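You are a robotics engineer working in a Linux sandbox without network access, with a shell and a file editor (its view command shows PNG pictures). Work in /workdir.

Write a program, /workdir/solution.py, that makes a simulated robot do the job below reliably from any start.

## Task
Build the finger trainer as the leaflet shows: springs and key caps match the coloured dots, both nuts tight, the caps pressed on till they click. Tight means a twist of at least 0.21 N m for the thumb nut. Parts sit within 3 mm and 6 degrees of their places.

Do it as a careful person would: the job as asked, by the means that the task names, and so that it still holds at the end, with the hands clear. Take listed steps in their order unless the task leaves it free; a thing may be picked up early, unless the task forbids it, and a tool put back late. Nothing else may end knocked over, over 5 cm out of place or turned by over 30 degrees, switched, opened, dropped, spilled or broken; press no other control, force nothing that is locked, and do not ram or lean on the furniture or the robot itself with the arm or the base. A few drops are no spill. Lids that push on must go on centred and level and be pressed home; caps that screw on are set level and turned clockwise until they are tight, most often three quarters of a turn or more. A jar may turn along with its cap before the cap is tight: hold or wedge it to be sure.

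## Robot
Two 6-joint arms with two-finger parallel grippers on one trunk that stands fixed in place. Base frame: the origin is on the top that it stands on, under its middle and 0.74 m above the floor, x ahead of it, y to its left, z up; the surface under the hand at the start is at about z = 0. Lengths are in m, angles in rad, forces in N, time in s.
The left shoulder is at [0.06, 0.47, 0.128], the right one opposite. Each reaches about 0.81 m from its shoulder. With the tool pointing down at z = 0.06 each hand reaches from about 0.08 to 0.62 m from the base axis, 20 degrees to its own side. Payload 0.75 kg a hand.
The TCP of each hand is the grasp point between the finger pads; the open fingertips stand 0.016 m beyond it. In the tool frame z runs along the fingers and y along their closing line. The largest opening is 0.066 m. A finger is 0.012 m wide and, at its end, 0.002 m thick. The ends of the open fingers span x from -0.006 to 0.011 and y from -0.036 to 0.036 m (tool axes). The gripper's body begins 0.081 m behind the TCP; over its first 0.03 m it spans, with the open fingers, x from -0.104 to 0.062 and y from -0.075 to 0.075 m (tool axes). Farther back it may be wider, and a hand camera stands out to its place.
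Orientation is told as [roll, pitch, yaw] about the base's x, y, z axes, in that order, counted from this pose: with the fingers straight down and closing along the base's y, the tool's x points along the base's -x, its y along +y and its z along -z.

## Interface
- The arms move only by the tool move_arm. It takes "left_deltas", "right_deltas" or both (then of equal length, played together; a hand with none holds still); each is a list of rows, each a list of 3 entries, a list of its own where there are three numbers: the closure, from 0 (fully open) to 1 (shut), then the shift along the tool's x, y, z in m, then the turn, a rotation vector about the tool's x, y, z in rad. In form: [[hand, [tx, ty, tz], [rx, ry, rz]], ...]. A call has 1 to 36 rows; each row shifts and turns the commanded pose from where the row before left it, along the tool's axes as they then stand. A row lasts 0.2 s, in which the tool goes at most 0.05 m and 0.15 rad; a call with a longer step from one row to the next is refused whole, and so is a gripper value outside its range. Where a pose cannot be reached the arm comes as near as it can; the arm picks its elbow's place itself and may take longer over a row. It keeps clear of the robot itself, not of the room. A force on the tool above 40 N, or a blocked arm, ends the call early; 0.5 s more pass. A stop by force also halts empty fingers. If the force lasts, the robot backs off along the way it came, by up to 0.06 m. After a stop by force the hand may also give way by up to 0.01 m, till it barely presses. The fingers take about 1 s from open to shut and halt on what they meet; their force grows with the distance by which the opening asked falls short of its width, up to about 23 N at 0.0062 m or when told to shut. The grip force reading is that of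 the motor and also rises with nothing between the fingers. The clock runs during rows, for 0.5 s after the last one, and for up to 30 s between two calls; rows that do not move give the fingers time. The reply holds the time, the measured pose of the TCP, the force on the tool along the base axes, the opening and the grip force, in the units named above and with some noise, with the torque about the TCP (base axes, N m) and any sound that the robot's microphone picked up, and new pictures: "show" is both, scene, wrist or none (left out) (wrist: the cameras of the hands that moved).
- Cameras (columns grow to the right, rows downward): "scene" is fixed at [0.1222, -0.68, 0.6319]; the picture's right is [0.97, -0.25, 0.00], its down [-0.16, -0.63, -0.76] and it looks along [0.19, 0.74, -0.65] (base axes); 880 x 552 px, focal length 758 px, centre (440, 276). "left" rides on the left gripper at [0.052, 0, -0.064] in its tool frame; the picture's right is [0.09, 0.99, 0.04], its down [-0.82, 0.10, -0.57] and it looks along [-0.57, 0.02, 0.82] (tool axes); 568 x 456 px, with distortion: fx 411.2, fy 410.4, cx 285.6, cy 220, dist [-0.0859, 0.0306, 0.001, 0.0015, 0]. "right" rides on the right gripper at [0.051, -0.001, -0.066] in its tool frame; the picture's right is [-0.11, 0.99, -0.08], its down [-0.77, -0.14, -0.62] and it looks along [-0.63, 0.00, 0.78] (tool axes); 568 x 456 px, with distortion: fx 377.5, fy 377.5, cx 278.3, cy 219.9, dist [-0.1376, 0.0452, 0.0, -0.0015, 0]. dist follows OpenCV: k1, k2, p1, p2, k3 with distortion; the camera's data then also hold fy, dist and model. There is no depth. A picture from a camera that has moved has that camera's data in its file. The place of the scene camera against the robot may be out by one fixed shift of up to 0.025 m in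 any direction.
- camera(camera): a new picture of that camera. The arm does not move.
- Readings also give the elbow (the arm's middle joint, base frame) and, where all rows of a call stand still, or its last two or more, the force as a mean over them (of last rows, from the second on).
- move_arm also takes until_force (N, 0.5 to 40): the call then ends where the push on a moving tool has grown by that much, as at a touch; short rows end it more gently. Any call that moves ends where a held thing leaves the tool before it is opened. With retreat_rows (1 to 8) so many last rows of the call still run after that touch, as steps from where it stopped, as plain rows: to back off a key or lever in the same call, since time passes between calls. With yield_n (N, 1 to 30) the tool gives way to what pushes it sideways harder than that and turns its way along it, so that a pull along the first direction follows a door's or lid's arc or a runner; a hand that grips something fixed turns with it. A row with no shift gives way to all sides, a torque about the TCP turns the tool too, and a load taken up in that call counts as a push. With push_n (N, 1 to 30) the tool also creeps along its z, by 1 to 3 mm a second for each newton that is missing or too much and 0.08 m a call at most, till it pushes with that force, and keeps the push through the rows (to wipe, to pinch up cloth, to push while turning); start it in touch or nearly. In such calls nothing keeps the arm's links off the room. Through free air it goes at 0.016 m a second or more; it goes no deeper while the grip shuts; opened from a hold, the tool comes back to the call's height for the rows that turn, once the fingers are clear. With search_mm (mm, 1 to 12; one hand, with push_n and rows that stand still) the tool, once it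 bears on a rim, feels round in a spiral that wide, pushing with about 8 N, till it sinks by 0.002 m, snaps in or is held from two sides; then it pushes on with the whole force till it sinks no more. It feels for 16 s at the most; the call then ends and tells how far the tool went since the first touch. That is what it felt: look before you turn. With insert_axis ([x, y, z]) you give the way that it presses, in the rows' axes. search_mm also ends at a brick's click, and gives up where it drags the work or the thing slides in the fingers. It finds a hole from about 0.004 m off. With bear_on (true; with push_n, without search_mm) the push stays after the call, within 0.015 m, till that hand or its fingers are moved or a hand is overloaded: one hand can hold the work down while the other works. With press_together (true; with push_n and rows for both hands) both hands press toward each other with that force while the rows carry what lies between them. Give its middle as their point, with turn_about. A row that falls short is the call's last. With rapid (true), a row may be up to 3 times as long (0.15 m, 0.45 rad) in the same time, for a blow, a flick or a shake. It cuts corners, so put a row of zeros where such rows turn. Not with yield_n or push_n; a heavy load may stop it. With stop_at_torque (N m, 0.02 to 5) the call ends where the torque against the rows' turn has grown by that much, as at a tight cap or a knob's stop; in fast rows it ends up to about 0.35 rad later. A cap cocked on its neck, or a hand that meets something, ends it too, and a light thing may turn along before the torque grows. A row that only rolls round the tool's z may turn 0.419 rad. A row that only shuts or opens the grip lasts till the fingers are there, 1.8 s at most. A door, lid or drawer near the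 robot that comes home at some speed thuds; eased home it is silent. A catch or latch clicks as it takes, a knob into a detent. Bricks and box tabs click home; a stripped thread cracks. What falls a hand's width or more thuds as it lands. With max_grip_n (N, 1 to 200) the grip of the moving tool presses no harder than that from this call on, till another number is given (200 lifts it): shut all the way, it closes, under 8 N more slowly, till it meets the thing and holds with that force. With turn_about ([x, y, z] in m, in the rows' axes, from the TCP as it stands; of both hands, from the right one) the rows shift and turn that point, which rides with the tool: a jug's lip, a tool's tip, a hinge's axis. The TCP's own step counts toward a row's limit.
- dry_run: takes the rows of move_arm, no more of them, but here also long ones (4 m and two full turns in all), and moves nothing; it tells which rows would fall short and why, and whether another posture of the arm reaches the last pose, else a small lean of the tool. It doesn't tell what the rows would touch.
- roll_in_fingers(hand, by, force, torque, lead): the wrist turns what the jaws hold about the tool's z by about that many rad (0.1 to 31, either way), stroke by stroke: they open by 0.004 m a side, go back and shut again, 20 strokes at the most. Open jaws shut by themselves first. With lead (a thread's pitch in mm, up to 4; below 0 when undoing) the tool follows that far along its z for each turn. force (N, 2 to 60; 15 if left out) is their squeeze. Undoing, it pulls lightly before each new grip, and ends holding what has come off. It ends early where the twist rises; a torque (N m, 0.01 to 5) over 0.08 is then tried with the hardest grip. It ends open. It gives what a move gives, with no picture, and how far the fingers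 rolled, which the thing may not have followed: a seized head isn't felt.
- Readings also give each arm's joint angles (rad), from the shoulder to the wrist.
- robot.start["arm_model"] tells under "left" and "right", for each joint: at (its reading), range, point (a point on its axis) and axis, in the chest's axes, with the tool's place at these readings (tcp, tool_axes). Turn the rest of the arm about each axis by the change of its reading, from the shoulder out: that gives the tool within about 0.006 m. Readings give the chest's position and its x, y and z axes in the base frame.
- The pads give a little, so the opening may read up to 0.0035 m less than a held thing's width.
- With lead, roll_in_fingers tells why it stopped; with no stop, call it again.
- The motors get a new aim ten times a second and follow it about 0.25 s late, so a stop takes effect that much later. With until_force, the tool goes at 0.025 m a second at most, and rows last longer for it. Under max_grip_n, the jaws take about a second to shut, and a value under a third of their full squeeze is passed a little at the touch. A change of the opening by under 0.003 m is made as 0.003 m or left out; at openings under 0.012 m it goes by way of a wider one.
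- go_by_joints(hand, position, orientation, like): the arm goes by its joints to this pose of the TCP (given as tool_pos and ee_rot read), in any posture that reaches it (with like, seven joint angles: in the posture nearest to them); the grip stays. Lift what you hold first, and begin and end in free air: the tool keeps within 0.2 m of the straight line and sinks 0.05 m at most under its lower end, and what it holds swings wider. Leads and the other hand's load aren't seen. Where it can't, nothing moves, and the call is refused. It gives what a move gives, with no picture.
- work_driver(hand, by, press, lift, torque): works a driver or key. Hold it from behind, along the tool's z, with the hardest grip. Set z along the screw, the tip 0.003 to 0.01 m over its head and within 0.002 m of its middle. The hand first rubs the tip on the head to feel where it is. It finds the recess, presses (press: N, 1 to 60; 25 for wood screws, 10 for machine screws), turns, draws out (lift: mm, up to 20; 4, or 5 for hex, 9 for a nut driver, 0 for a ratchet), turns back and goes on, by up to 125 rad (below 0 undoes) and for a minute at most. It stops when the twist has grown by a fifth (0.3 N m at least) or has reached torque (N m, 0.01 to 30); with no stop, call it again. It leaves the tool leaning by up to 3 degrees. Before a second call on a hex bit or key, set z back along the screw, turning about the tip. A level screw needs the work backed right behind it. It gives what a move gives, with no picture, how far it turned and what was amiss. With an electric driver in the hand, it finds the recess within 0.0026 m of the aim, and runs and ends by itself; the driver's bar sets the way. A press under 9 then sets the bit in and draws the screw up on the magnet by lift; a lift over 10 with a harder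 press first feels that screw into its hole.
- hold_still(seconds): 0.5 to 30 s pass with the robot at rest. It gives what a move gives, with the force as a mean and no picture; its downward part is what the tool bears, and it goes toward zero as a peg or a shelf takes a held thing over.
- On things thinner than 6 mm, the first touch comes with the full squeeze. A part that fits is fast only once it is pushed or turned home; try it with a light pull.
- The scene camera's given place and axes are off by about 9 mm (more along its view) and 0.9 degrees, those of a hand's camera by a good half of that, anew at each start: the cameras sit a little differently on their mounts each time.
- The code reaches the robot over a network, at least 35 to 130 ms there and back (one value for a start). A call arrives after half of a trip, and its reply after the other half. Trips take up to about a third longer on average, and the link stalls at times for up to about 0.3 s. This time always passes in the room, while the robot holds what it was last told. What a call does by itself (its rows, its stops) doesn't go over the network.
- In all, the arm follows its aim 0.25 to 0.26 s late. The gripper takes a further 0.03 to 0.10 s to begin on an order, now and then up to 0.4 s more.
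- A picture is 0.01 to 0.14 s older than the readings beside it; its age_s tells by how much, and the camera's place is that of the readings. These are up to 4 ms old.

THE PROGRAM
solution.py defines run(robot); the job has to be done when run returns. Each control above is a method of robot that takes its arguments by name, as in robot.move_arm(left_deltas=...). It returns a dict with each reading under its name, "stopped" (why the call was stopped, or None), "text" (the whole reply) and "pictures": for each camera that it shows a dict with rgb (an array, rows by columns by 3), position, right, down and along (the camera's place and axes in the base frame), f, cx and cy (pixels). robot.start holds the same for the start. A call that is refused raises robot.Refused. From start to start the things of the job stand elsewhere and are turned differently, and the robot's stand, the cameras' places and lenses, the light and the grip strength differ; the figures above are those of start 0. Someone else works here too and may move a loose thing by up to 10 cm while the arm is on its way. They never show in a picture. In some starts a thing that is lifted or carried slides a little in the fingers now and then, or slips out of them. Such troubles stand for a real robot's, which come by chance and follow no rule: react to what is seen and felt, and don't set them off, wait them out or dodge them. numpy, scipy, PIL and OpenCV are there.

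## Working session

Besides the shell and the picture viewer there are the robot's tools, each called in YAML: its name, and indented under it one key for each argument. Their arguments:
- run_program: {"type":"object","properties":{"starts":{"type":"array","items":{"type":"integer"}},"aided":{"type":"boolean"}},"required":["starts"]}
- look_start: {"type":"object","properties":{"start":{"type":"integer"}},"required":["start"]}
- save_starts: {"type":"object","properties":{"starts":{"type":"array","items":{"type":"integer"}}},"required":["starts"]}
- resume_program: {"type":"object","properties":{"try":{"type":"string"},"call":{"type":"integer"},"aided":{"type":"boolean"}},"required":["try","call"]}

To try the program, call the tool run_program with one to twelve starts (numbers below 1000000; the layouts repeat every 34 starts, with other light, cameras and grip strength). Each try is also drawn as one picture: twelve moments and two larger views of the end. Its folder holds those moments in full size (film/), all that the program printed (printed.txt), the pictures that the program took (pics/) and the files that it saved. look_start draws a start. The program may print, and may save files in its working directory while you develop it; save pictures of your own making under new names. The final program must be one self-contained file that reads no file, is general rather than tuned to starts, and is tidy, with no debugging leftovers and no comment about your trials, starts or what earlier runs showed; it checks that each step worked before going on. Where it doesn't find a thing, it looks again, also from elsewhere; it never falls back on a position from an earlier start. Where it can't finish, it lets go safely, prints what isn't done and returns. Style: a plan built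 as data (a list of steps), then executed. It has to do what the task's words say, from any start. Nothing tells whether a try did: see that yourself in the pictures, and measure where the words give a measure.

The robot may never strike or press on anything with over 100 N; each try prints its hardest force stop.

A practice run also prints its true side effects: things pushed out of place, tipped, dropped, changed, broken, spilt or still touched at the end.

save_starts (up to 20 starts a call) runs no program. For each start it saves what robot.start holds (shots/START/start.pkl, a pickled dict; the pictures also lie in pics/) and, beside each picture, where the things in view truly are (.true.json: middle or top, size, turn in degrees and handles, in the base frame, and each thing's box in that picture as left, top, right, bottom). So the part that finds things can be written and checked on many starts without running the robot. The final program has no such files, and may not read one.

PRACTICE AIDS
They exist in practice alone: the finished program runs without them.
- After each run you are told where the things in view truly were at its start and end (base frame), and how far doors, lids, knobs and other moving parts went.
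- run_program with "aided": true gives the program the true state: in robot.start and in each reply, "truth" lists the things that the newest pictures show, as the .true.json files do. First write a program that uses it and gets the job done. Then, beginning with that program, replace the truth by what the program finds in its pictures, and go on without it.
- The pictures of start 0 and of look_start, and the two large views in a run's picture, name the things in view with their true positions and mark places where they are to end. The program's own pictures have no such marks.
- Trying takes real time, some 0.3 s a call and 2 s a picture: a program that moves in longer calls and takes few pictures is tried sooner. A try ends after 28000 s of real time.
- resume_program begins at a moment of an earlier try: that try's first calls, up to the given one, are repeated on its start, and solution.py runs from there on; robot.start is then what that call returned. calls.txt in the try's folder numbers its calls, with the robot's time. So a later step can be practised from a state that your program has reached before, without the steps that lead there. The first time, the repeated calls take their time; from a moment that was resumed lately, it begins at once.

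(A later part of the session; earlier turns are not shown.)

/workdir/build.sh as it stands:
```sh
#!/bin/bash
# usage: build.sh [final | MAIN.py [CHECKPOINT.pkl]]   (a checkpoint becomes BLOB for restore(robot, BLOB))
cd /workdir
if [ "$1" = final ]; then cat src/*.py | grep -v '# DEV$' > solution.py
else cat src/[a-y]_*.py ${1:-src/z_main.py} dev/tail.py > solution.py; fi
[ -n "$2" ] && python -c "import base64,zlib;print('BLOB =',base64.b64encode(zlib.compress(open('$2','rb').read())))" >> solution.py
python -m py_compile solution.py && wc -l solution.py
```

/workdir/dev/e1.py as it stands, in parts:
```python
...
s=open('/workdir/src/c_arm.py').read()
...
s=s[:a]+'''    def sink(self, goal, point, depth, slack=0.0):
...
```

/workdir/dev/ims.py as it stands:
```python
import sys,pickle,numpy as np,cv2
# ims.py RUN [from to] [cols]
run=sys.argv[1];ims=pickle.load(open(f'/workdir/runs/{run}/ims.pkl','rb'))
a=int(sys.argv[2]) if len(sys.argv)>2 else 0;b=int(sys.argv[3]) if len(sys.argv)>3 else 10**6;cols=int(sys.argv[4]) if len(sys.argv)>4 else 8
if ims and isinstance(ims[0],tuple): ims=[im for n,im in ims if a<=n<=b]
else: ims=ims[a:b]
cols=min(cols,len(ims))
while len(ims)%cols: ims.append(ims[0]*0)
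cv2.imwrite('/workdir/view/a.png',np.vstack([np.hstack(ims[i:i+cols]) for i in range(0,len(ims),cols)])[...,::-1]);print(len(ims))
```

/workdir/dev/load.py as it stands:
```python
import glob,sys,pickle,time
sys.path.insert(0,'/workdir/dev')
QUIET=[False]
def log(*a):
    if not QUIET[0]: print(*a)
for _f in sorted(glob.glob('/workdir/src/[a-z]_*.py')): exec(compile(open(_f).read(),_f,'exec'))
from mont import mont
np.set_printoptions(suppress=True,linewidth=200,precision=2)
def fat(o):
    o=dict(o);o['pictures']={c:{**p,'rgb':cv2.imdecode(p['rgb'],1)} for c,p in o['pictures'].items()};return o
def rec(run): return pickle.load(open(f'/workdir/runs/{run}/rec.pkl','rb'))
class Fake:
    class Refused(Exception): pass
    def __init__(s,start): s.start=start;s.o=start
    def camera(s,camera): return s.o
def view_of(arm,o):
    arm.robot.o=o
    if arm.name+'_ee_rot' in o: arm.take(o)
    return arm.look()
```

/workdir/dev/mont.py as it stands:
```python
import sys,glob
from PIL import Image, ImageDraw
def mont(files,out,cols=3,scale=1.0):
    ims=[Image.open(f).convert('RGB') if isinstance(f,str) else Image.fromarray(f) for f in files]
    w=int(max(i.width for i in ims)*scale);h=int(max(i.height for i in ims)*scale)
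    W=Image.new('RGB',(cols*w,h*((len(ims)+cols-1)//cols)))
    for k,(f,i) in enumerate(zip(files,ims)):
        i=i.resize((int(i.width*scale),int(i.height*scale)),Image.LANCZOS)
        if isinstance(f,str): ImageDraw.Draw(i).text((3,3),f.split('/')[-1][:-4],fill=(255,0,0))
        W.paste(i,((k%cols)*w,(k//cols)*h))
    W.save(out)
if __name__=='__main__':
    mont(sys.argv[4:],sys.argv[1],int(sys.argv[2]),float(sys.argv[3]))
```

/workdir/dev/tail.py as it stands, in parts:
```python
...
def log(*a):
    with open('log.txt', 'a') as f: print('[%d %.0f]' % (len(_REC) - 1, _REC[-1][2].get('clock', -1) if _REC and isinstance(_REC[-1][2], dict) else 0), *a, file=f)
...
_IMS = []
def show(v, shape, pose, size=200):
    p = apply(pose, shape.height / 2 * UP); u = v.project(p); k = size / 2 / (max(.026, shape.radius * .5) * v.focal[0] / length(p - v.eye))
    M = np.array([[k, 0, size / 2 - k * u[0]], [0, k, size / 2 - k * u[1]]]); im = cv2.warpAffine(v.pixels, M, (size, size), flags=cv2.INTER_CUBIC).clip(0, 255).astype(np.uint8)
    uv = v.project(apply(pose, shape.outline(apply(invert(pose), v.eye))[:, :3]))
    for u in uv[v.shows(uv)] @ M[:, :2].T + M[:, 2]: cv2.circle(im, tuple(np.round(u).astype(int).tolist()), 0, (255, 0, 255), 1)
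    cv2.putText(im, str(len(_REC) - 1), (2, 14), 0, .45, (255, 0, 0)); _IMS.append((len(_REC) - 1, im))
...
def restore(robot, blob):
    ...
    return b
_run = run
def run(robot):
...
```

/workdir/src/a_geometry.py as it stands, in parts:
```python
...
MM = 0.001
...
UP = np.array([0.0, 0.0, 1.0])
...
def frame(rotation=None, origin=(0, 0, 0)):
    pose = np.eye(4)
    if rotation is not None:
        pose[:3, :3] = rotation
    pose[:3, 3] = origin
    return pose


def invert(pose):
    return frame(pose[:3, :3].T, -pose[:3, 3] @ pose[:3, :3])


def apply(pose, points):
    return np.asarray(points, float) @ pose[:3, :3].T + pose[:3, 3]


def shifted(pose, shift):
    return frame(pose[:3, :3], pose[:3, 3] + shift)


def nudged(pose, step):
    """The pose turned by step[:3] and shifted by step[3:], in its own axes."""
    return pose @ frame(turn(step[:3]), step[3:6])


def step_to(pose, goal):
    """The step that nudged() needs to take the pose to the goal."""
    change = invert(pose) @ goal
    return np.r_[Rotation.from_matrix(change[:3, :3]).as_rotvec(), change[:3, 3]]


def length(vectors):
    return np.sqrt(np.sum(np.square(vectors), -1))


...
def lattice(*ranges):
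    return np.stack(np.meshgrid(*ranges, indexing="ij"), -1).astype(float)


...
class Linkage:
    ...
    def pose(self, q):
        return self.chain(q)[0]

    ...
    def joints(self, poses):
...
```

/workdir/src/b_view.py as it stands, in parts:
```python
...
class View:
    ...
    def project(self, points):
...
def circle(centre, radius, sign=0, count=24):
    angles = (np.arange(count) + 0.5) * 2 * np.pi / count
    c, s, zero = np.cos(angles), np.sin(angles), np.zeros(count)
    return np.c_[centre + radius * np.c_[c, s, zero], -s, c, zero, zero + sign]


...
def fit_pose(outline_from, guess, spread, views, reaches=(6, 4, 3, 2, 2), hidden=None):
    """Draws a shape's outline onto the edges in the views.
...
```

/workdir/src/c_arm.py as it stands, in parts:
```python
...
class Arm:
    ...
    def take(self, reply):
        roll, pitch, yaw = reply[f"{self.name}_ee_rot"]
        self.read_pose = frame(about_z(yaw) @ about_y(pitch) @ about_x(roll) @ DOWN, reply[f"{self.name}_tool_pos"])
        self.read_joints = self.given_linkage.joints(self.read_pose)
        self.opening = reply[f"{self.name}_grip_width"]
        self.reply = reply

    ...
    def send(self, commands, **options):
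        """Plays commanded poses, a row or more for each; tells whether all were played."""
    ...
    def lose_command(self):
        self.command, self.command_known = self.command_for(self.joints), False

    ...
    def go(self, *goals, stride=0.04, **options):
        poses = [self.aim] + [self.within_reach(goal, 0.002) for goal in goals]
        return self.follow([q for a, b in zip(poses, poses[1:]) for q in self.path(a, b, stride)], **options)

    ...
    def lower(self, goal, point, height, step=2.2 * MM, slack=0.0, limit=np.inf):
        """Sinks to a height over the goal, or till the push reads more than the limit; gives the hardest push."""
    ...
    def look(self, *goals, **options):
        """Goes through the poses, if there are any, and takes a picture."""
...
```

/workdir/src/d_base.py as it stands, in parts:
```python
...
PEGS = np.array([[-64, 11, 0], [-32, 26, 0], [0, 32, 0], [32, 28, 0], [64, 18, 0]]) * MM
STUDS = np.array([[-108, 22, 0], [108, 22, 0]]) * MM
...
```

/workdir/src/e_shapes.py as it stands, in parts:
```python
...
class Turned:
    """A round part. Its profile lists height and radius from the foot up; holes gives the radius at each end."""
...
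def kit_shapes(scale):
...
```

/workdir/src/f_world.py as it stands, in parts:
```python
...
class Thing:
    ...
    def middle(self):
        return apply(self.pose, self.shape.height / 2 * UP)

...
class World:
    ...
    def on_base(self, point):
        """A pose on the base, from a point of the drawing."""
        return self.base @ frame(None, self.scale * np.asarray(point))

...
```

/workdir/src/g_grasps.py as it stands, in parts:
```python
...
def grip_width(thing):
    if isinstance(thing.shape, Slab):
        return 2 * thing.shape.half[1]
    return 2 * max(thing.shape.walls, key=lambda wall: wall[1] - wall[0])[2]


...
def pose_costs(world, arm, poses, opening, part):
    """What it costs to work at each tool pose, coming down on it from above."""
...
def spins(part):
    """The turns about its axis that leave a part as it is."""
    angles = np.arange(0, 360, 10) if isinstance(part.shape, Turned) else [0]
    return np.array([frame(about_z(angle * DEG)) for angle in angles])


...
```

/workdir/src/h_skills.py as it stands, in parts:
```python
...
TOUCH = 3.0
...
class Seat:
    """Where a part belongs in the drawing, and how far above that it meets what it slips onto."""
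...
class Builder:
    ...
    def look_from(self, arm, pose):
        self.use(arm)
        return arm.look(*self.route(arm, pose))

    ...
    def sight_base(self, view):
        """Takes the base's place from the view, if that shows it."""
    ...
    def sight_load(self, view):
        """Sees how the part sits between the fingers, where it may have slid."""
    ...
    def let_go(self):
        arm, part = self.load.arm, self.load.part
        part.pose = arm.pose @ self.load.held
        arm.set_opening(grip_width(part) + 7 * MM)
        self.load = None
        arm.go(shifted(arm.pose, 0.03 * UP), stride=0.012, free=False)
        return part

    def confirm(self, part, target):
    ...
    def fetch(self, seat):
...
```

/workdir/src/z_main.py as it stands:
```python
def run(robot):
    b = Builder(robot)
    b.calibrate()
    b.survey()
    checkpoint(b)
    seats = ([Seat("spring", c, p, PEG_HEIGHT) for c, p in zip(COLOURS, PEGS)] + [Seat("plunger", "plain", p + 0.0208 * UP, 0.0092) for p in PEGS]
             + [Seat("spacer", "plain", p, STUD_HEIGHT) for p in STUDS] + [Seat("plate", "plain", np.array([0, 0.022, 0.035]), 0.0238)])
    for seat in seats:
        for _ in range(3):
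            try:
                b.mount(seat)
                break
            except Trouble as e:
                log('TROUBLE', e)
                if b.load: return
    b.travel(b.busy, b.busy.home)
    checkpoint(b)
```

```bash
cd /workdir; cat > dev/lg <<'E'
#!/bin/bash
# lg RUN FROM TO [-s]: log lines between calls (without sink lines unless -s)
awk -F'[][ ]' -v a=$2 -v b=$3 '$2>=a && $2<=b' /workdir/runs/$1/log.txt | { [ "$4" = -s ] && cat || grep -v ' sink '; } | sed 's/  */ /g; s/\[ /[/g; s/\. / /g; s/\.\]/]/g'
E
chmod +x dev/lg; grep landed runs/014_start12/log.txt | sed -n '11p;14p'; grep landed runs/014_start4/log.txt | sed -n '1p;11p'; grep landed runs/014_start13/log.txt | sed -n '4,5p'; n=$(grep landed runs/014_start12/log.txt | sed -n 11p | tr -d '[' | cut -d' ' -f1); dev/lg 014_start12 $((n-14)) $((n+1)) -s; echo; dev/lg 014_start4 49 76 -s; echo;  dev/lg 014_start4 520 556;  n=$(grep landed runs/014_start13/log.txt | sed -n 4p | tr -d '[' | cut -d' ' -f1); echo; dev/lg 014_start13 $((n-22)) $((n+30))
```

```text
[392 561]   landed [ 0.58 -0.93 42.84] 7.5 16.4
[457 618]   landed [-0.37 -0.09 -0.25] 7.8 11.5
[71 194]   landed [-0.53 -0.16  4.15] 6.6 9.9
[380 540]   landed [ 0.59 -0.11  2.68] 5.5 8.2
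[160 289]   landed [-0.51 -0.22  3.74] 7.4 8.8
[174 301]   landed [ 0.01 -0.42  4.02] 7.6 9.7
[378 550] sink [-0.69 -0.01 76.29] [2 2 2] 3.7
[379 550] sink [-0.01 -0.26 74.4 ] [2 2 2] 4.5
[380 551] sink [-0.5 -0.07 72.2 ] [2 2 2] 3.6
[381 552] sink [0.38 -0.05 69.88] [-2 -1 -3] 4.1
[382 553] sink [0.19 0.09 68.99] [0 -0 -3] 3.7
[383 554] sink [-0.38 0.14 66.72] [2 2 -2] 3.9
[384 554] sink [-0.98 -0.18 64.82] [2 2 -2] 4.7
[385 555] sink [-0.14 -0.05 62.25] [5 3 -2] 2.7
[386 556] sink [0.1 0.11 60.86] [2 3 -4] 4.4
[387 557] sink [0.12 0.2 59.24] [3 1 1] 3.9
[388 558] sink [0.43 0.4 55.74] [1 0 1] 3.6
[389 558] sink [0.14 0.19 51.75] [1 0 2] 3.4
[390 559] sink [0.67 0.26 47.56] [1 0 2] 4.0
[391 560] sink [0.67 0.22 44.06] [1 -1 4] 8.4
[392 561] sink [1.1 -0.07 42.84] [0 -4 5] 16.4
[392 561] landed [0.58 -0.93 42.84] 7.5 16.4
[393 562] in hand [-6.01 15.91 -0 -0.52 -0.17 0.81] 0.8 0.75 61 0.0182
[393 562] base [-0.29 0.61 0.16 -0.04 -0.13 0.02] 0.84 105

[50 168] hover [-0.38 -1.03 -0 -1.63 0.03 -0.03] 0.77 0.65 77
[52 171] sink [0.08 -0.6 13.93] [1 -0 8] 3.3
[53 172] sink [-0.04 0.29 10.31] [1 0 8] 3.5
[54 172] sink [-0.62 0.14 7.83] [-4 -4 1] 3.9
[55 173] sink [0.06 0.28 5.52] [-2 -3 1] 2.9
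[56 174] sink [0.1 0.16 3.42] [-4 -4 1] 3.9
[57 175] sink [0.32 0.16 0.41] [-4 -4 0] 4.6
[58 176] gripped 0.0175 0.0182 33.2 [-3.4 -3.7 -5.59 0.19 0.09 -0.14]
[60 184] in hand [-12.63 -92.26 -0.83 -0.31 0.29 2.34] 0.75 0.69 55 0.0175
[60 184] base [-0.46 0.27 -0.87 0.42 -0.43 0.13] 0.86 89
[62 186] sink [0.28 -1.1 25.23] [3 -3 1] 3.6
[63 187] sink [0.12 -0.58 22.34] [3 -1 3] 2.5
[64 188] sink [-0.58 -0.25 17.34] [2 4 2] 3.3
[65 189] sink [-0.08 0.25 15.45] [3 2 2] 3.3
[66 190] sink [-0.47 0.13 11.95] [3 6 2] 2.9
[67 190] sink [0.15 0.24 11.85] [3 2 2] 2.6
[68 191] sink [0.36 0.33 10.65] [3 1 1] 3.1
[69 192] sink [-0.98 0.43 4.45] [2 9 3] 1.5
[70 193] sink [-0.61 0.46 4.15] [2 7 3] 3.8
[71 194] sink [-0.35 0.42 4.15] [3 6 3] 9.9
[71 194] landed [-0.53 -0.16 4.15] 6.6 9.9
[72 195] in hand [0.02 14.08 -0 0.72 -0.11 -0.88] 0.68 0.6 57 0.0175
[72 195] base [-0.48 0.39 0.29 -0.09 0.11 0.23] 0.9 97
[74 198] sink [-0.01 -0.86 22.04] [0 0 7] 1.5
[75 199] sink [-0.01 -0.09 20.03] [-2 -3 1] 1.4
[76 199] sink [0.06 -0.08 19.13] [-2 -5 3] 1.4

[520 666] in hand [0.06 1.61 0 -0.03 -0.02 0.01] 0.71 0.22 36 0.011
[520 666] base [-0.62 -0.25 -0.25 -0.03 -0.03 0.21] 0.9 99
[540 683] landed [-0.9 1.03 2.59] 5.1 6.6
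[541 685] in hand [0.75 -0.46 -0 0 0.01 -0.04] 0.72 0.22 36 0.011
[541 685] base [-0.72 -0.34 -0.05 -0.02 -0.09 0.31] 0.91 100
[556 698] landed [-0.5 -1.11 3.03] 7.6 10.4
[556 698] TROUBLE the plunger does not go into its place
[556 698] cpu 51.535492437

[138 266] hover [0.22 -0.66 -0 0.43 0.27 0 ] 0.8 0.71 63
[145 272] gripped 0.0175 0.0183 33.4 [-0.59 2.81 -1.89 0.05 -0.17 0.19]
[147 278] in hand [-10.21 -107.45 -0.66 -0.11 0.18 3.59] 0.66 0.54 45 0.0175
[147 278] base [-0.15 -0.2 -0.85 0.22 0.02 -0.07] 0.85 116
[160 289] landed [-0.51 -0.22 3.74] 7.4 8.8
[161 290] in hand [-5.99 -0.75 0 -0.15 -0.1 0.4 ] 0.62 0.45 44 0.0175
[161 290] base [-0.61 0.03 0.71 -0.2 -0.09 0.05] 0.87 104
[174 301] landed [0.01 -0.42 4.02] 7.6 9.7
[175 303] in hand [-0.41 -8.13 -0 0.04 -0.06 0.34] 0.61 0.49 44 0.0175
[175 303] base [-0.45 0.12 -0.08 -0.01 0.21 0.02] 0.88 104
[188 314] landed [0.23 -0.31 4.15] 6.9 8.4
[189 315] in hand [-1.27 -8.99 0 0.13 0.01 0.22] 0.64 0.48 44 0.0175
[189 315] base [-0.44 0.07 0.26 -0.05 -0.31 0.16] 0.85 105
```

```bash
cd /workdir; grep -h "in hand\|MOVE" runs/014_start4/log.txt | cut -c1-110 | head -n 20; cat > dev/t16.py <<'E'
import pickle,sys,numpy as np,cv2
# t16.py run:call ...   raw wrist pictures, cropped to the fingers and enlarged
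ims=[]
for a in sys.argv[1:]:
    r,n=a.split(':');o=pickle.load(open(f'/workdir/runs/{r}/rec.pkl','rb'))[int(n)][2]
    im=cv2.imdecode(list(o['pictures'].values())[0]['rgb'],1)
    I=dict(pickle.load(open(f'/workdir/runs/{r}/ims.pkl','rb')))
    ims.append(np.vstack([cv2.resize(im[100:340,140:380],(400,400),interpolation=cv2.INTER_CUBIC),cv2.resize(I[int(n)],(400,400),interpolation=cv2.INTER_NEAREST)]))
cv2.imwrite('/workdir/view/a.png',np.hstack(ims)[...,::-1])
E
python dev/t16.py 014_start4:60 014_start13:147 014_start4:541 014_start12:393
```

```text
[48 130] MOVE spring black right [ 375.38 -238.06   24.26] tilt 0 pitch -10 cost 0.3 
[60 184]   in hand [-12.63 -92.26  -0.83  -0.31   0.29   2.34] 0.75 0.69 55 0.0175
[72 195]   in hand [ 0.02 14.08 -0.    0.72 -0.11 -0.88] 0.68 0.6 57 0.0175
[93 214]   in hand [ 3.62 13.48  0.   -0.23  0.12 -0.19] 0.69 0.58 57 0.0175
[113 232]   in hand [ 5.88 22.6   0.   -0.61  0.11  0.01] 0.71 0.64 58 0.0175
[138 256] MOVE spring blue left [294.17 257.83  23.37] tilt 0 pitch 0 cost 0.7 
[149 276]   in hand [ -2.3  -28.22  -0.     0.93  -0.03  -0.27] 0.68 0.46 55 0.0175
[168 295] MOVE spring green left [357.53 275.73  23.25] tilt 0 pitch -10 cost 0.3 
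[179 317]   in hand [ -5.33 -45.68  -0.02   0.46   0.     0.85] 0.66 0.53 56 0.0175
[200 338] MOVE spring red left [362.33 208.32  23.64] tilt 0 pitch 0 cost 0.2 
[211 356]   in hand [  0.72 -24.26   0.     0.89   0.01  -0.43] 0.69 0.56 55 0.0175
[231 376] MOVE spring yellow left [254.34 249.56  23.64] tilt 0 pitch 10 cost 0.7 
[242 395]   in hand [  1.49 -25.15   0.01   0.4   -0.08   0.9 ] 0.63 0.39 52 0.0175
[273 427] MOVE plunger plain left [471.26  61.36  33.83] tilt 0 pitch -10 cost 0.2 
[284 444]   in hand [-1.97 42.23  0.01  0.2  -0.06 -1.58] 0.66 0.28 60 0.011
[316 474] MOVE plunger plain left [507.09 -10.06  33.03] tilt 0 pitch 30 cost 1.2 
[327 494]   in hand [-3.45 27.67 -0.03 -0.28 -0.03 -0.36] 0.63 0.21 27 0.011
[352 516]   in hand [ 0.72 18.14 -0.02 -0.16 -0.14 -0.25] 0.66 0.33 28 0.011
[381 541]   in hand [ 1.74 15.34  0.   -0.2  -0.03 -0.06] 0.71 0.18 34 0.011
[408 565]   in hand [   0.52 -256.11   -0.2     2.91    0.04    0.08] 0.73 0.31 33 0.011
```

View /workdir/view/a.png

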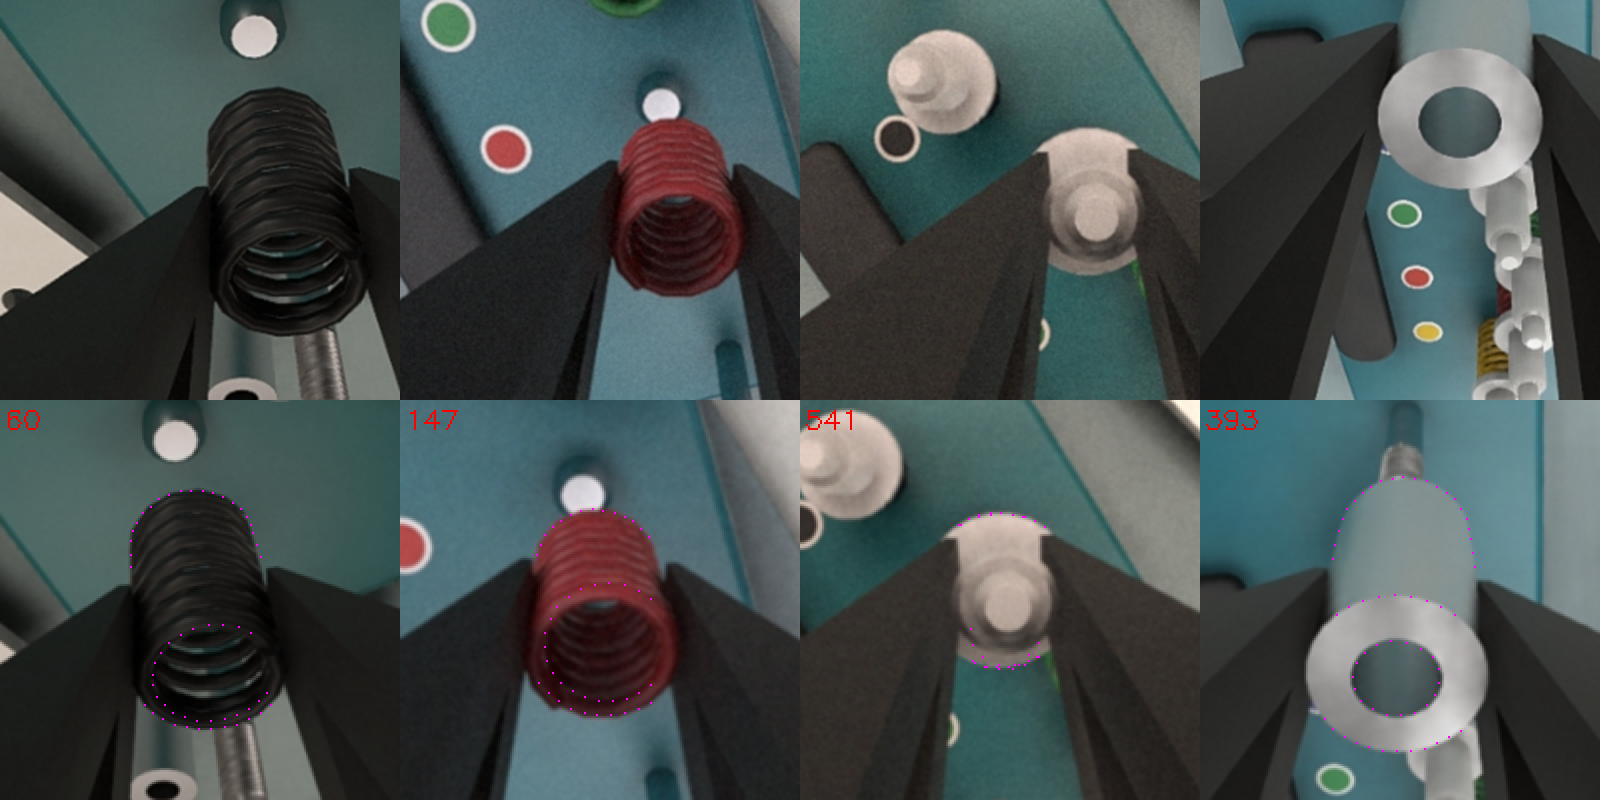

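```bash
cd /workdir; cat > dev/m2.py <<'E'
def land(b, seat, floor):
    world, load, arm = b.world, b.load, b.load.arm
    entry = seat.entry * world.scale; target_now = lambda: world.on_base(seat.point)
    turns = spins(load.part)
    spin = turns[pose_costs(world, arm, target_now() @ turns @ invert(load.held), grip_width(load.part) + 7 * MM, load.part).argmin()]
    view = b.look_from(arm, shifted(target_now() @ spin @ invert(load.held), (entry + 0.035) * UP))
    b.sight_load(view); b.sight_base(view)
    goal = target_now() @ spin @ invert(load.held)
    arm.go(shifted(goal, (entry + 0.016) * UP), stride=0.012)
    limit = arm.lower(goal, load.foot, entry + 3 * MM) + TOUCH
    arm.lower(goal, load.foot, floor, 1.8 * MM, limit=limit)
    return goal

def state(arm, goal, foot):
    r = arm.reply
    log('  at', (apply(arm.pose, foot) - apply(goal, foot)) * 1e3, round(arm.joints[5], 2), r[arm.name + '_ft_force'], r[arm.name + '_moment'], arm.opening)

def run(robot):
    b = restore(robot, BLOB); w = b.world; log('scale', w.scale)
    seat = Seat("nut", "yellow", STUDS[0] + 0.041 * UP, 0.0178)
    b.fetch(seat); goal = land(b, seat, -4 * MM); arm = b.load.arm; foot = b.load.foot; part = b.load.part
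    show(arm.look(), part.shape, arm.pose @ b.load.held)
    while arm.read_joints[5] < 2.5:
        arm.send([nudged(arm.command, [0, 0, 0.5, 0, 0, 0.15 * MM])]); state(arm, goal, foot)
        if abs(arm.reply[arm.name + '_moment'][2]) > 0.2: break
    for _ in range(4):
        arm.take(robot.roll_in_fingers(hand=arm.name, by=31, torque=0.3, lead=1.25)); state(arm, goal, foot)
        log([l for l in arm.reply['text'].splitlines() if not l.startswith(('left', 'right', 'chest'))])
        show(arm.look(), part.shape, w.on_base(seat.point))
        if arm.reply['stopped']: break
    arm.lose_command(); b.let_go()
    b.confirm(part, w.on_base(seat.point))
    w.loose.remove(part); w.mounted[seat] = part
    seat = Seat("cap", "green", PEGS[2] + 0.0558 * UP, 0.008)
    b.fetch(seat); goal = land(b, seat, -20 * MM); arm = b.load.arm; foot = b.load.foot; part = b.load.part
    show(arm.look(), part.shape, arm.pose @ b.load.held)
    arm.lower(goal, foot, -30 * MM, 2 * MM, 0.8 * MM, 30)
    show(arm.look(), part.shape, arm.pose @ b.load.held)
    arm.go(goal, stride=0.005, free=False); state(arm, goal, foot)
    b.let_go(); b.confirm(part, w.on_base(seat.point))
E
./build.sh dev/m2.py runs/014_start15/ck478.pkl
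```

```text
1469 solution.py
```

resume_program:
  try: "014_start15"
  call: 478

```text
start 15: the program ran to its end; ended at 740 s after 39 calls; force stops 0; side effects: none; picture: runs/015_start15/film.png
truly, at the start (base frame, m): trainer base middle [0.242, -0.034, 0.043], turned -87.0 degrees; black spring middle [0.323, 0.167, 0.018], turned 147.0 degrees; plunger middle [0.436, 0.084, 0.028], turned 171.0 degrees; blue spring middle [0.243, 0.229, 0.018], turned -46.0 degrees; plunger middle [0.439, 0.03, 0.028], turned -55.0 degrees; green spring middle [0.292, 0.222, 0.018], turned -87.0 degrees; plunger middle [0.442, -0.023, 0.028], turned -104.0 degrees; red spring middle [0.307, 0.09, 0.018], turned -115.0 degrees; plunger middle [0.445, -0.077, 0.028], turned 37.0 degrees; yellow spring middle [0.198, 0.204, 0.018], turned 22.0 degrees; plunger middle [0.48, -0.122, 0.025], turned -109.0 degrees; guide plate middle [0.365, -0.03, 0.018], turned 94.0 degrees; spacer middle [0.341, 0.238, 0.021], turned -151.0 degrees; spacer middle [0.327, -0.274, 0.021], turned 156.0 degrees; black key cap middle [0.225, -0.311, 0.01], turned 138.0 degrees; blue key cap middle [0.343, -0.211, 0.01], turned 50.0 degrees
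truly, at the end (base frame, m): trainer base middle [0.242, -0.034, 0.043], turned -87.0 degrees; black spring middle [0.25, 0.034, 0.038], turned 100.0 degrees; plunger middle [0.265, -0.103, 0.067], turned 115.0 degrees; plunger middle [0.25, 0.034, 0.067], turned -82.0 degrees; plunger middle [0.268, 0.002, 0.067], turned -40.0 degrees; plunger middle [0.276, -0.032, 0.067], turned 120.0 degrees; plunger middle [0.275, -0.067, 0.067], turned -47.0 degrees; guide plate middle [0.266, -0.033, 0.062], turned -87.0 degrees; spacer middle [0.259, 0.083, 0.04], turned -48.0 degrees; spacer middle [0.273, -0.149, 0.04], turned 115.0 degrees; black key cap middle [0.225, -0.311, 0.01], turned 138.0 degrees; blue key cap middle [0.342, -0.211, 0.01], turned 50.0 degrees; green key cap middle [0.305, -0.215, 0.01], turned 132.0 degrees; red key cap middle [0.422, -0.2, 0.01], turned -30.0 degrees; yellow key cap middle [0.289, -0.266, 0.01], turned 116.0 degrees; thumb nut middle [0.27, 0.138, 0.01], turned -173.0 degrees
Traceback (most recent call last):
  File "solution.py", line 1466, in run
    try: _run(_Recorder(robot))
         ~~~~^^^^^^^^^^^^^^^^^^
  File "solution.py", line 1403, in run
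    b.confirm(part, w.on_base(seat.point))
    ~~~~~~~~~^^^^^^^^^^^^^^^^^^^^^^^^^^^^^
  File "solution.py", line 1338, in confirm
    raise Trouble(f"the {part.kind} did not stay where it was put")
<run_path>.Trouble: the nut did not stay where it was put
```

```bash
cd /workdir; r=$(ls runs | tail -n 1); echo $r; dev/lg $r 0 999 -s; tail -n 5 runs/$r/log.txt; python dev/ims.py $r
```

```text
015_start15
[0 674] scale 1.0781256179840453
[0 674] MOVE nut yellow left [427.76 145.78 10.13] tilt 0 pitch 0 cost 0.5 
[2 679] hover [0.27 -0.18 -0 -0.31 0.26 -0.04] 0.78 0.71 102
[4 682] sink [0.51 0.13 13.23] [1 -5 1] 4.6
[5 683] sink [0 -0.06 11.03] [1 -7 1] 4.0
[6 683] sink [-0.79 0.04 8.74] [1 -7 1] 4.3
[7 684] sink [-0.33 -0.08 5.84] [1 -4 2] 3.0
[8 685] sink [0.11 0 3.35] [1 -6 2] 4.2
[9 686] sink [-0.39 0.23 1.26] [2 -6 2] 3.6
[10 686] sink [-0.71 0.09 -0.74] [2 -4 2] 2.7
[11 687] gripped 0.0273 0.0287 33.1 [1.71 -4.31 2.42 0.44 0.01 0.83]
[13 693] in hand [1.33 -47.47 0 2.87 0.51 -2.92] 0.66 0.46 79 0.0273
[13 693] base [-0.17 0.04 0.19 -0.32 -0.06 0.06] 0.6 13
[15 695] sink [-0.47 -0.23 33.64] [3 3 1] -0.9
[16 696] sink [1.08 -0.33 33.05] [2 -2 -1] 1.3
[17 697] sink [2.37 -0.56 32.16] [2 -9 -1] 3.2
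[18 697] sink [0.85 -0.25 28.66] [2 -6 -0] 3.3
[19 698] sink [0.72 -0.54 26.87] [2 -7 0] 3.2
[20 699] sink [-0.46 -0.49 24.48] [1 -4 0] 3.3
[21 700] sink [-0.06 -0.5 23.77] [2 -7 1] 3.2
[22 700] sink [0.25 1 22.58] [2 -7 1] 2.1
[23 701] sink [0.61 -0.07 20.6 ] [0 -7 3] 3.0
[24 702] sink [0.83 -0.3 18.84] [-3 -7 -7] 2.7
[25 703] sink [0.35 -0.42 16.54] [-3 -4 -3] 3.0
[26 704] sink [0.26 -0.39 16.44] [-3 -4 1] 10.2
[28 705] at [0.92 0.21 16.16] 0.74 [1.3, -0.6, 6.2] [0.04, -0.02, 0.03] 0.0273
[29 706] at [1.89 0.55 15.94] 1.23 [4.6, -3.8, 8.1] [0.02, 0.02, 0.01] 0.0273
[30 708] at [1.2 2.09 16.08] 1.74 [3.6, -2.0, 10.4] [-0.08, -0.12, 0.05] 0.027
[31 709] at [1.19 3.64 16.14] 2.24 [6.5, -4.8, 9.9] [0.11, 0.02, 0.03] 0.027
[32 710] at [1.94 5.08 16.3 ] 2.74 [5.1, -2.3, 8.1] [-0.08, -0.06, 0.04] 0.027
[33 730] STOPPED the grip shut on nothing
[33 730] at [0.85 6.29 19.06] 3.1 [1.6, -2.7, 0.9] [0.12, 0.06, -0.01] 0.0
[33 730] ['clock: 729.6', 'fingers rolled: 0.0', 'strokes: 0', 'stopped: the grip shut on nothing']
[39 740] placed [3.15 3.27 -0 -1.02 -0.64 -0.58] 0.12 0.0 103
[39 740] Traceback (most recent call last):
[39 740] cpu 2.330983912
  File "solution.py", line 1338, in confirm
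    raise Trouble(f"the {part.kind} did not stay where it was put")
<run_path>.Trouble: the nut did not stay where it was put

[39 740] cpu 2.330983912
5
```

```bash
cd /workdir; python dev/t16.py 015_start15:2 015_start15:13 015_start15:27 015_start15:34; python - <<'E'
import cv2,numpy as np,pickle
a=cv2.imread('/workdir/view/a.png');R=pickle.load(open('/workdir/runs/015_start15/rec.pkl','rb'))
b=np.hstack([cv2.imdecode(list(R[n][2]['pictures'].values())[0]['rgb'],1)[...,::-1] for n in (13,27,39)])
cv2.imwrite('/workdir/view/a.png',np.vstack([a,cv2.resize(b,(1600,428))]))
E
```

```text
(no output)
```

View /workdir/view/a.png

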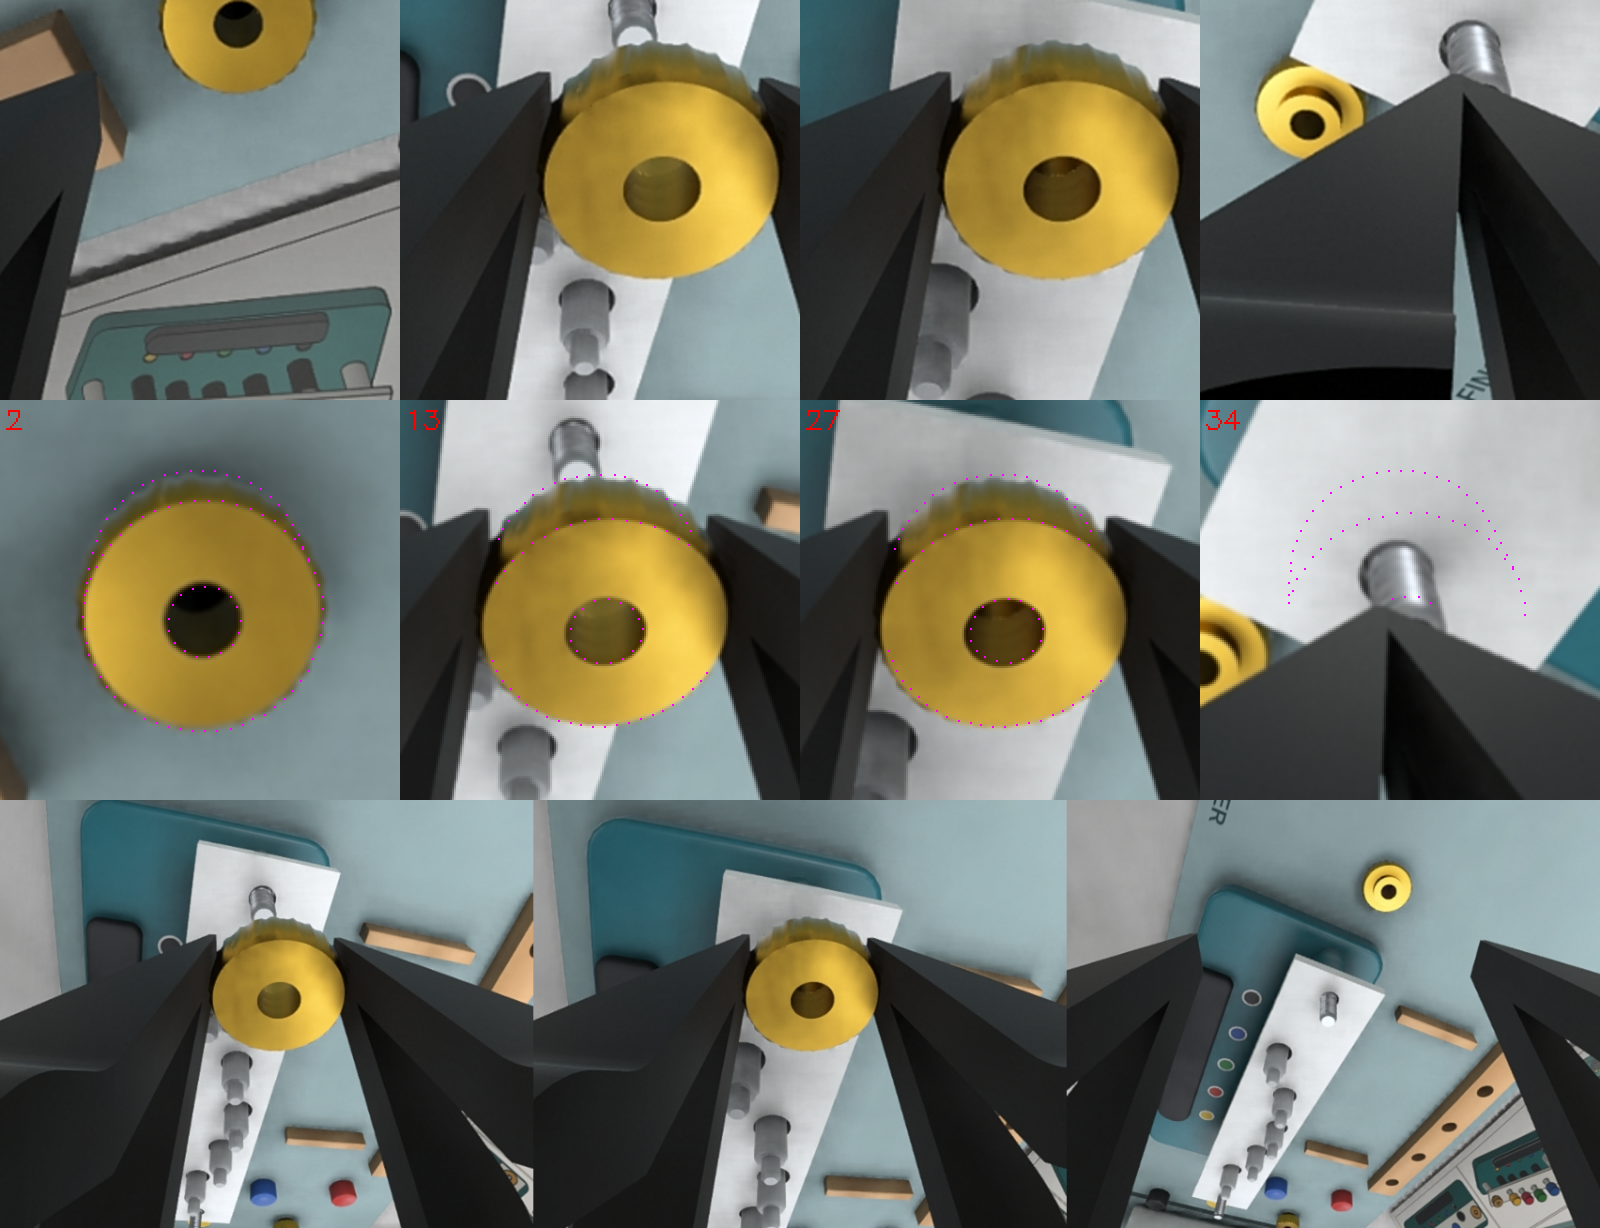

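```bash
cd /workdir/dev; cat >> load.py <<'E'
import base64,zlib
_t=open('/workdir/dev/tail.py').read();_pk=pickle;_IMS=[];_REC=[0]
exec(_t[_t.index('def show('):_t.index('_run = run')])
class Replay:
    """Builder state of a checkpoint with the recorded pictures of a run"""
    def __init__(s,run,ck=None):
        s.R=rec(run);ck=ck or max(glob.glob(f'/workdir/runs/{run}/ck*.pkl'),key=lambda f:-int(f.split('ck')[-1][:-4]))
        s.b=restore(Fake(None),base64.b64encode(zlib.compress(open(ck if ck[0]=='/' else '/workdir/runs/'+ck,'rb').read())));s.w=s.b.world
        s.w.shapes=kit_shapes(s.w.scale)
        for p in s.w.parts: p.shape=s.w.shapes[p.kind]
    def view(s,n):
        o=fat(s.R[n][2]);a=s.b.arms[int('left' not in o['pictures'])];k=n
        while isinstance(s.R[k][2],str) or a.name+'_ee_rot' not in s.R[k][2]: k-=1
        a.take(s.R[k][2]);return view_of(a,o)
def flush(cols=8):
    ims=[im for _,im in _IMS];cols=min(cols,len(ims))
    while len(ims)%cols: ims.append(ims[0]*0)
    cv2.imwrite('/workdir/view/a.png',np.vstack([np.hstack(ims[i:i+cols]) for i in range(0,len(ims),cols)])[...,::-1])
E
cat > t17.py <<'E'
from load import *
P=Replay('015_start15','014_start15/ck478.pkl');w=P.w;s=w.scale
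V=[P.view(n) for n in (34,39)]
v=V[1];uv=np.array([(1387-1067)*568/533,(887-800)*568/533]);g=lattice(np.arange(.24,.31,.0005),np.arange(.1,.17,.0005),[w.mat_top+.011]).reshape(-1,3);c=g[length(v.project(g)-uv).argmin()];print(c)
for r0,z0 in((13.2,10),(7.3,14),(4,14)):
  for r in r0+np.arange(-.6,.7,.3):
    f=fit_pose(lambda e:circle(0,r*s*MM,count=40),frame(None,[*c[:2],w.mat_top+z0*s*MM]),[1e-4]*3+[2*MM]*3,V,(4,3,2,2,2))
    print(round(r,1),f.pose[:2,3]*1e3,round((f.pose[2,3]-w.mat_top)/s*1e3,2),round(f.support,2))
nut=[p for p in w.loose if p.kind=='nut' and p.middle[1]>0][0]
for H in (13.5,14,14.5,15):
  for hc in (3,4,5):
    sh=Turned([(0,7.3),(hc,7.3),(hc,13.3),(H,13.3)],(4.2,4.2),s)
    f=fit_pose(sh.outline,frame(None,[*nut.middle[:2],w.mat_top]),[1e-4]*3+[2*MM,2*MM,1e-5],[P.view(2)],(6,4,3,2,2))
    v=P.view(13);a=v.arm;a.take(P.R[11][2]);held=invert(a.pose)@f.pose;g=v.pose@invert(a.mount)@held
    f2=fit_pose(sh.outline,g,[.01]*3+[1*MM,1*MM,.3*MM],[v],(6,4,3,2,2));print(H,hc,round(f.support,2),round(f2.support,2),step_to(g,f2.pose)*1e3)
    if H==14: show(P.view(2),sh,f.pose,400);show(v,sh,f2.pose,400)
flush(4)
E
python t17.py
```

```text
[0.27 0.14 0.01]
12.6 [269.45 139.08] 9.71 0.71
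12.9 [269.05 139.14] 9.68 0.87
13.2 [268.93 139.2 ] 9.85 0.85
13.5 [268.75 139.52] 9.83 0.71
13.8 [268.35 139.85] 9.58 0.65
6.7 [267.85 140.08] 13.53 0.41
7.0 [268.15 139.96] 14.27 0.35
7.3 [268.37 139.71] 14.43 0.37
7.6 [268.61 139.41] 14.51 0.4
7.9 [268.91 139.13] 14.46 0.43
3.4 [268.36 139.63] 14.44 0.42
3.7 [268.62 139.54] 15.35 0.72
4.0 [268.79 139.32] 15.48 0.88
4.3 [269.36 138.88] 13.62 0.88
4.6 [269.45 138.82] 13.03 0.81
13.5 3 0.82 0.69 [1.48 3.04 0.   0.57 0.06 0.43]
13.5 4 0.83 0.64 [-0.98 -3.21 -0.    0.83 -0.    0.19]
13.5 5 0.82 0.66 [-0.37 -2.4   0.    0.81 -0.01  0.26]
14 3 0.8 0.73 [ 1.43  4.72 -0.    0.63 -0.    0.04]
14 4 0.8 0.68 [2.64 7.58 0.   0.5  0.05 0.15]
14 5 0.82 0.66 [ 0.43  1.52 -0.    0.75 -0.03 -0.05]
14.5 3 0.78 0.74 [ 0.8   6.63  0.    0.67 -0.05 -0.29]
14.5 4 0.79 0.73 [ 2.52 12.34 -0.    0.43  0.   -0.11]
14.5 5 0.8 0.66 [ 2.19 11.5  -0.    0.46 -0.03 -0.11]
15 3 0.75 0.68 [ 4.57 12.06 -0.    0.53  0.03 -0.47]
15 4 0.77 0.74 [ 2.69 14.92 -0.    0.44 -0.06 -0.4 ]
15 5 0.76 0.72 [ 3.57 18.99 -0.    0.21 -0.04 -0.22]
```

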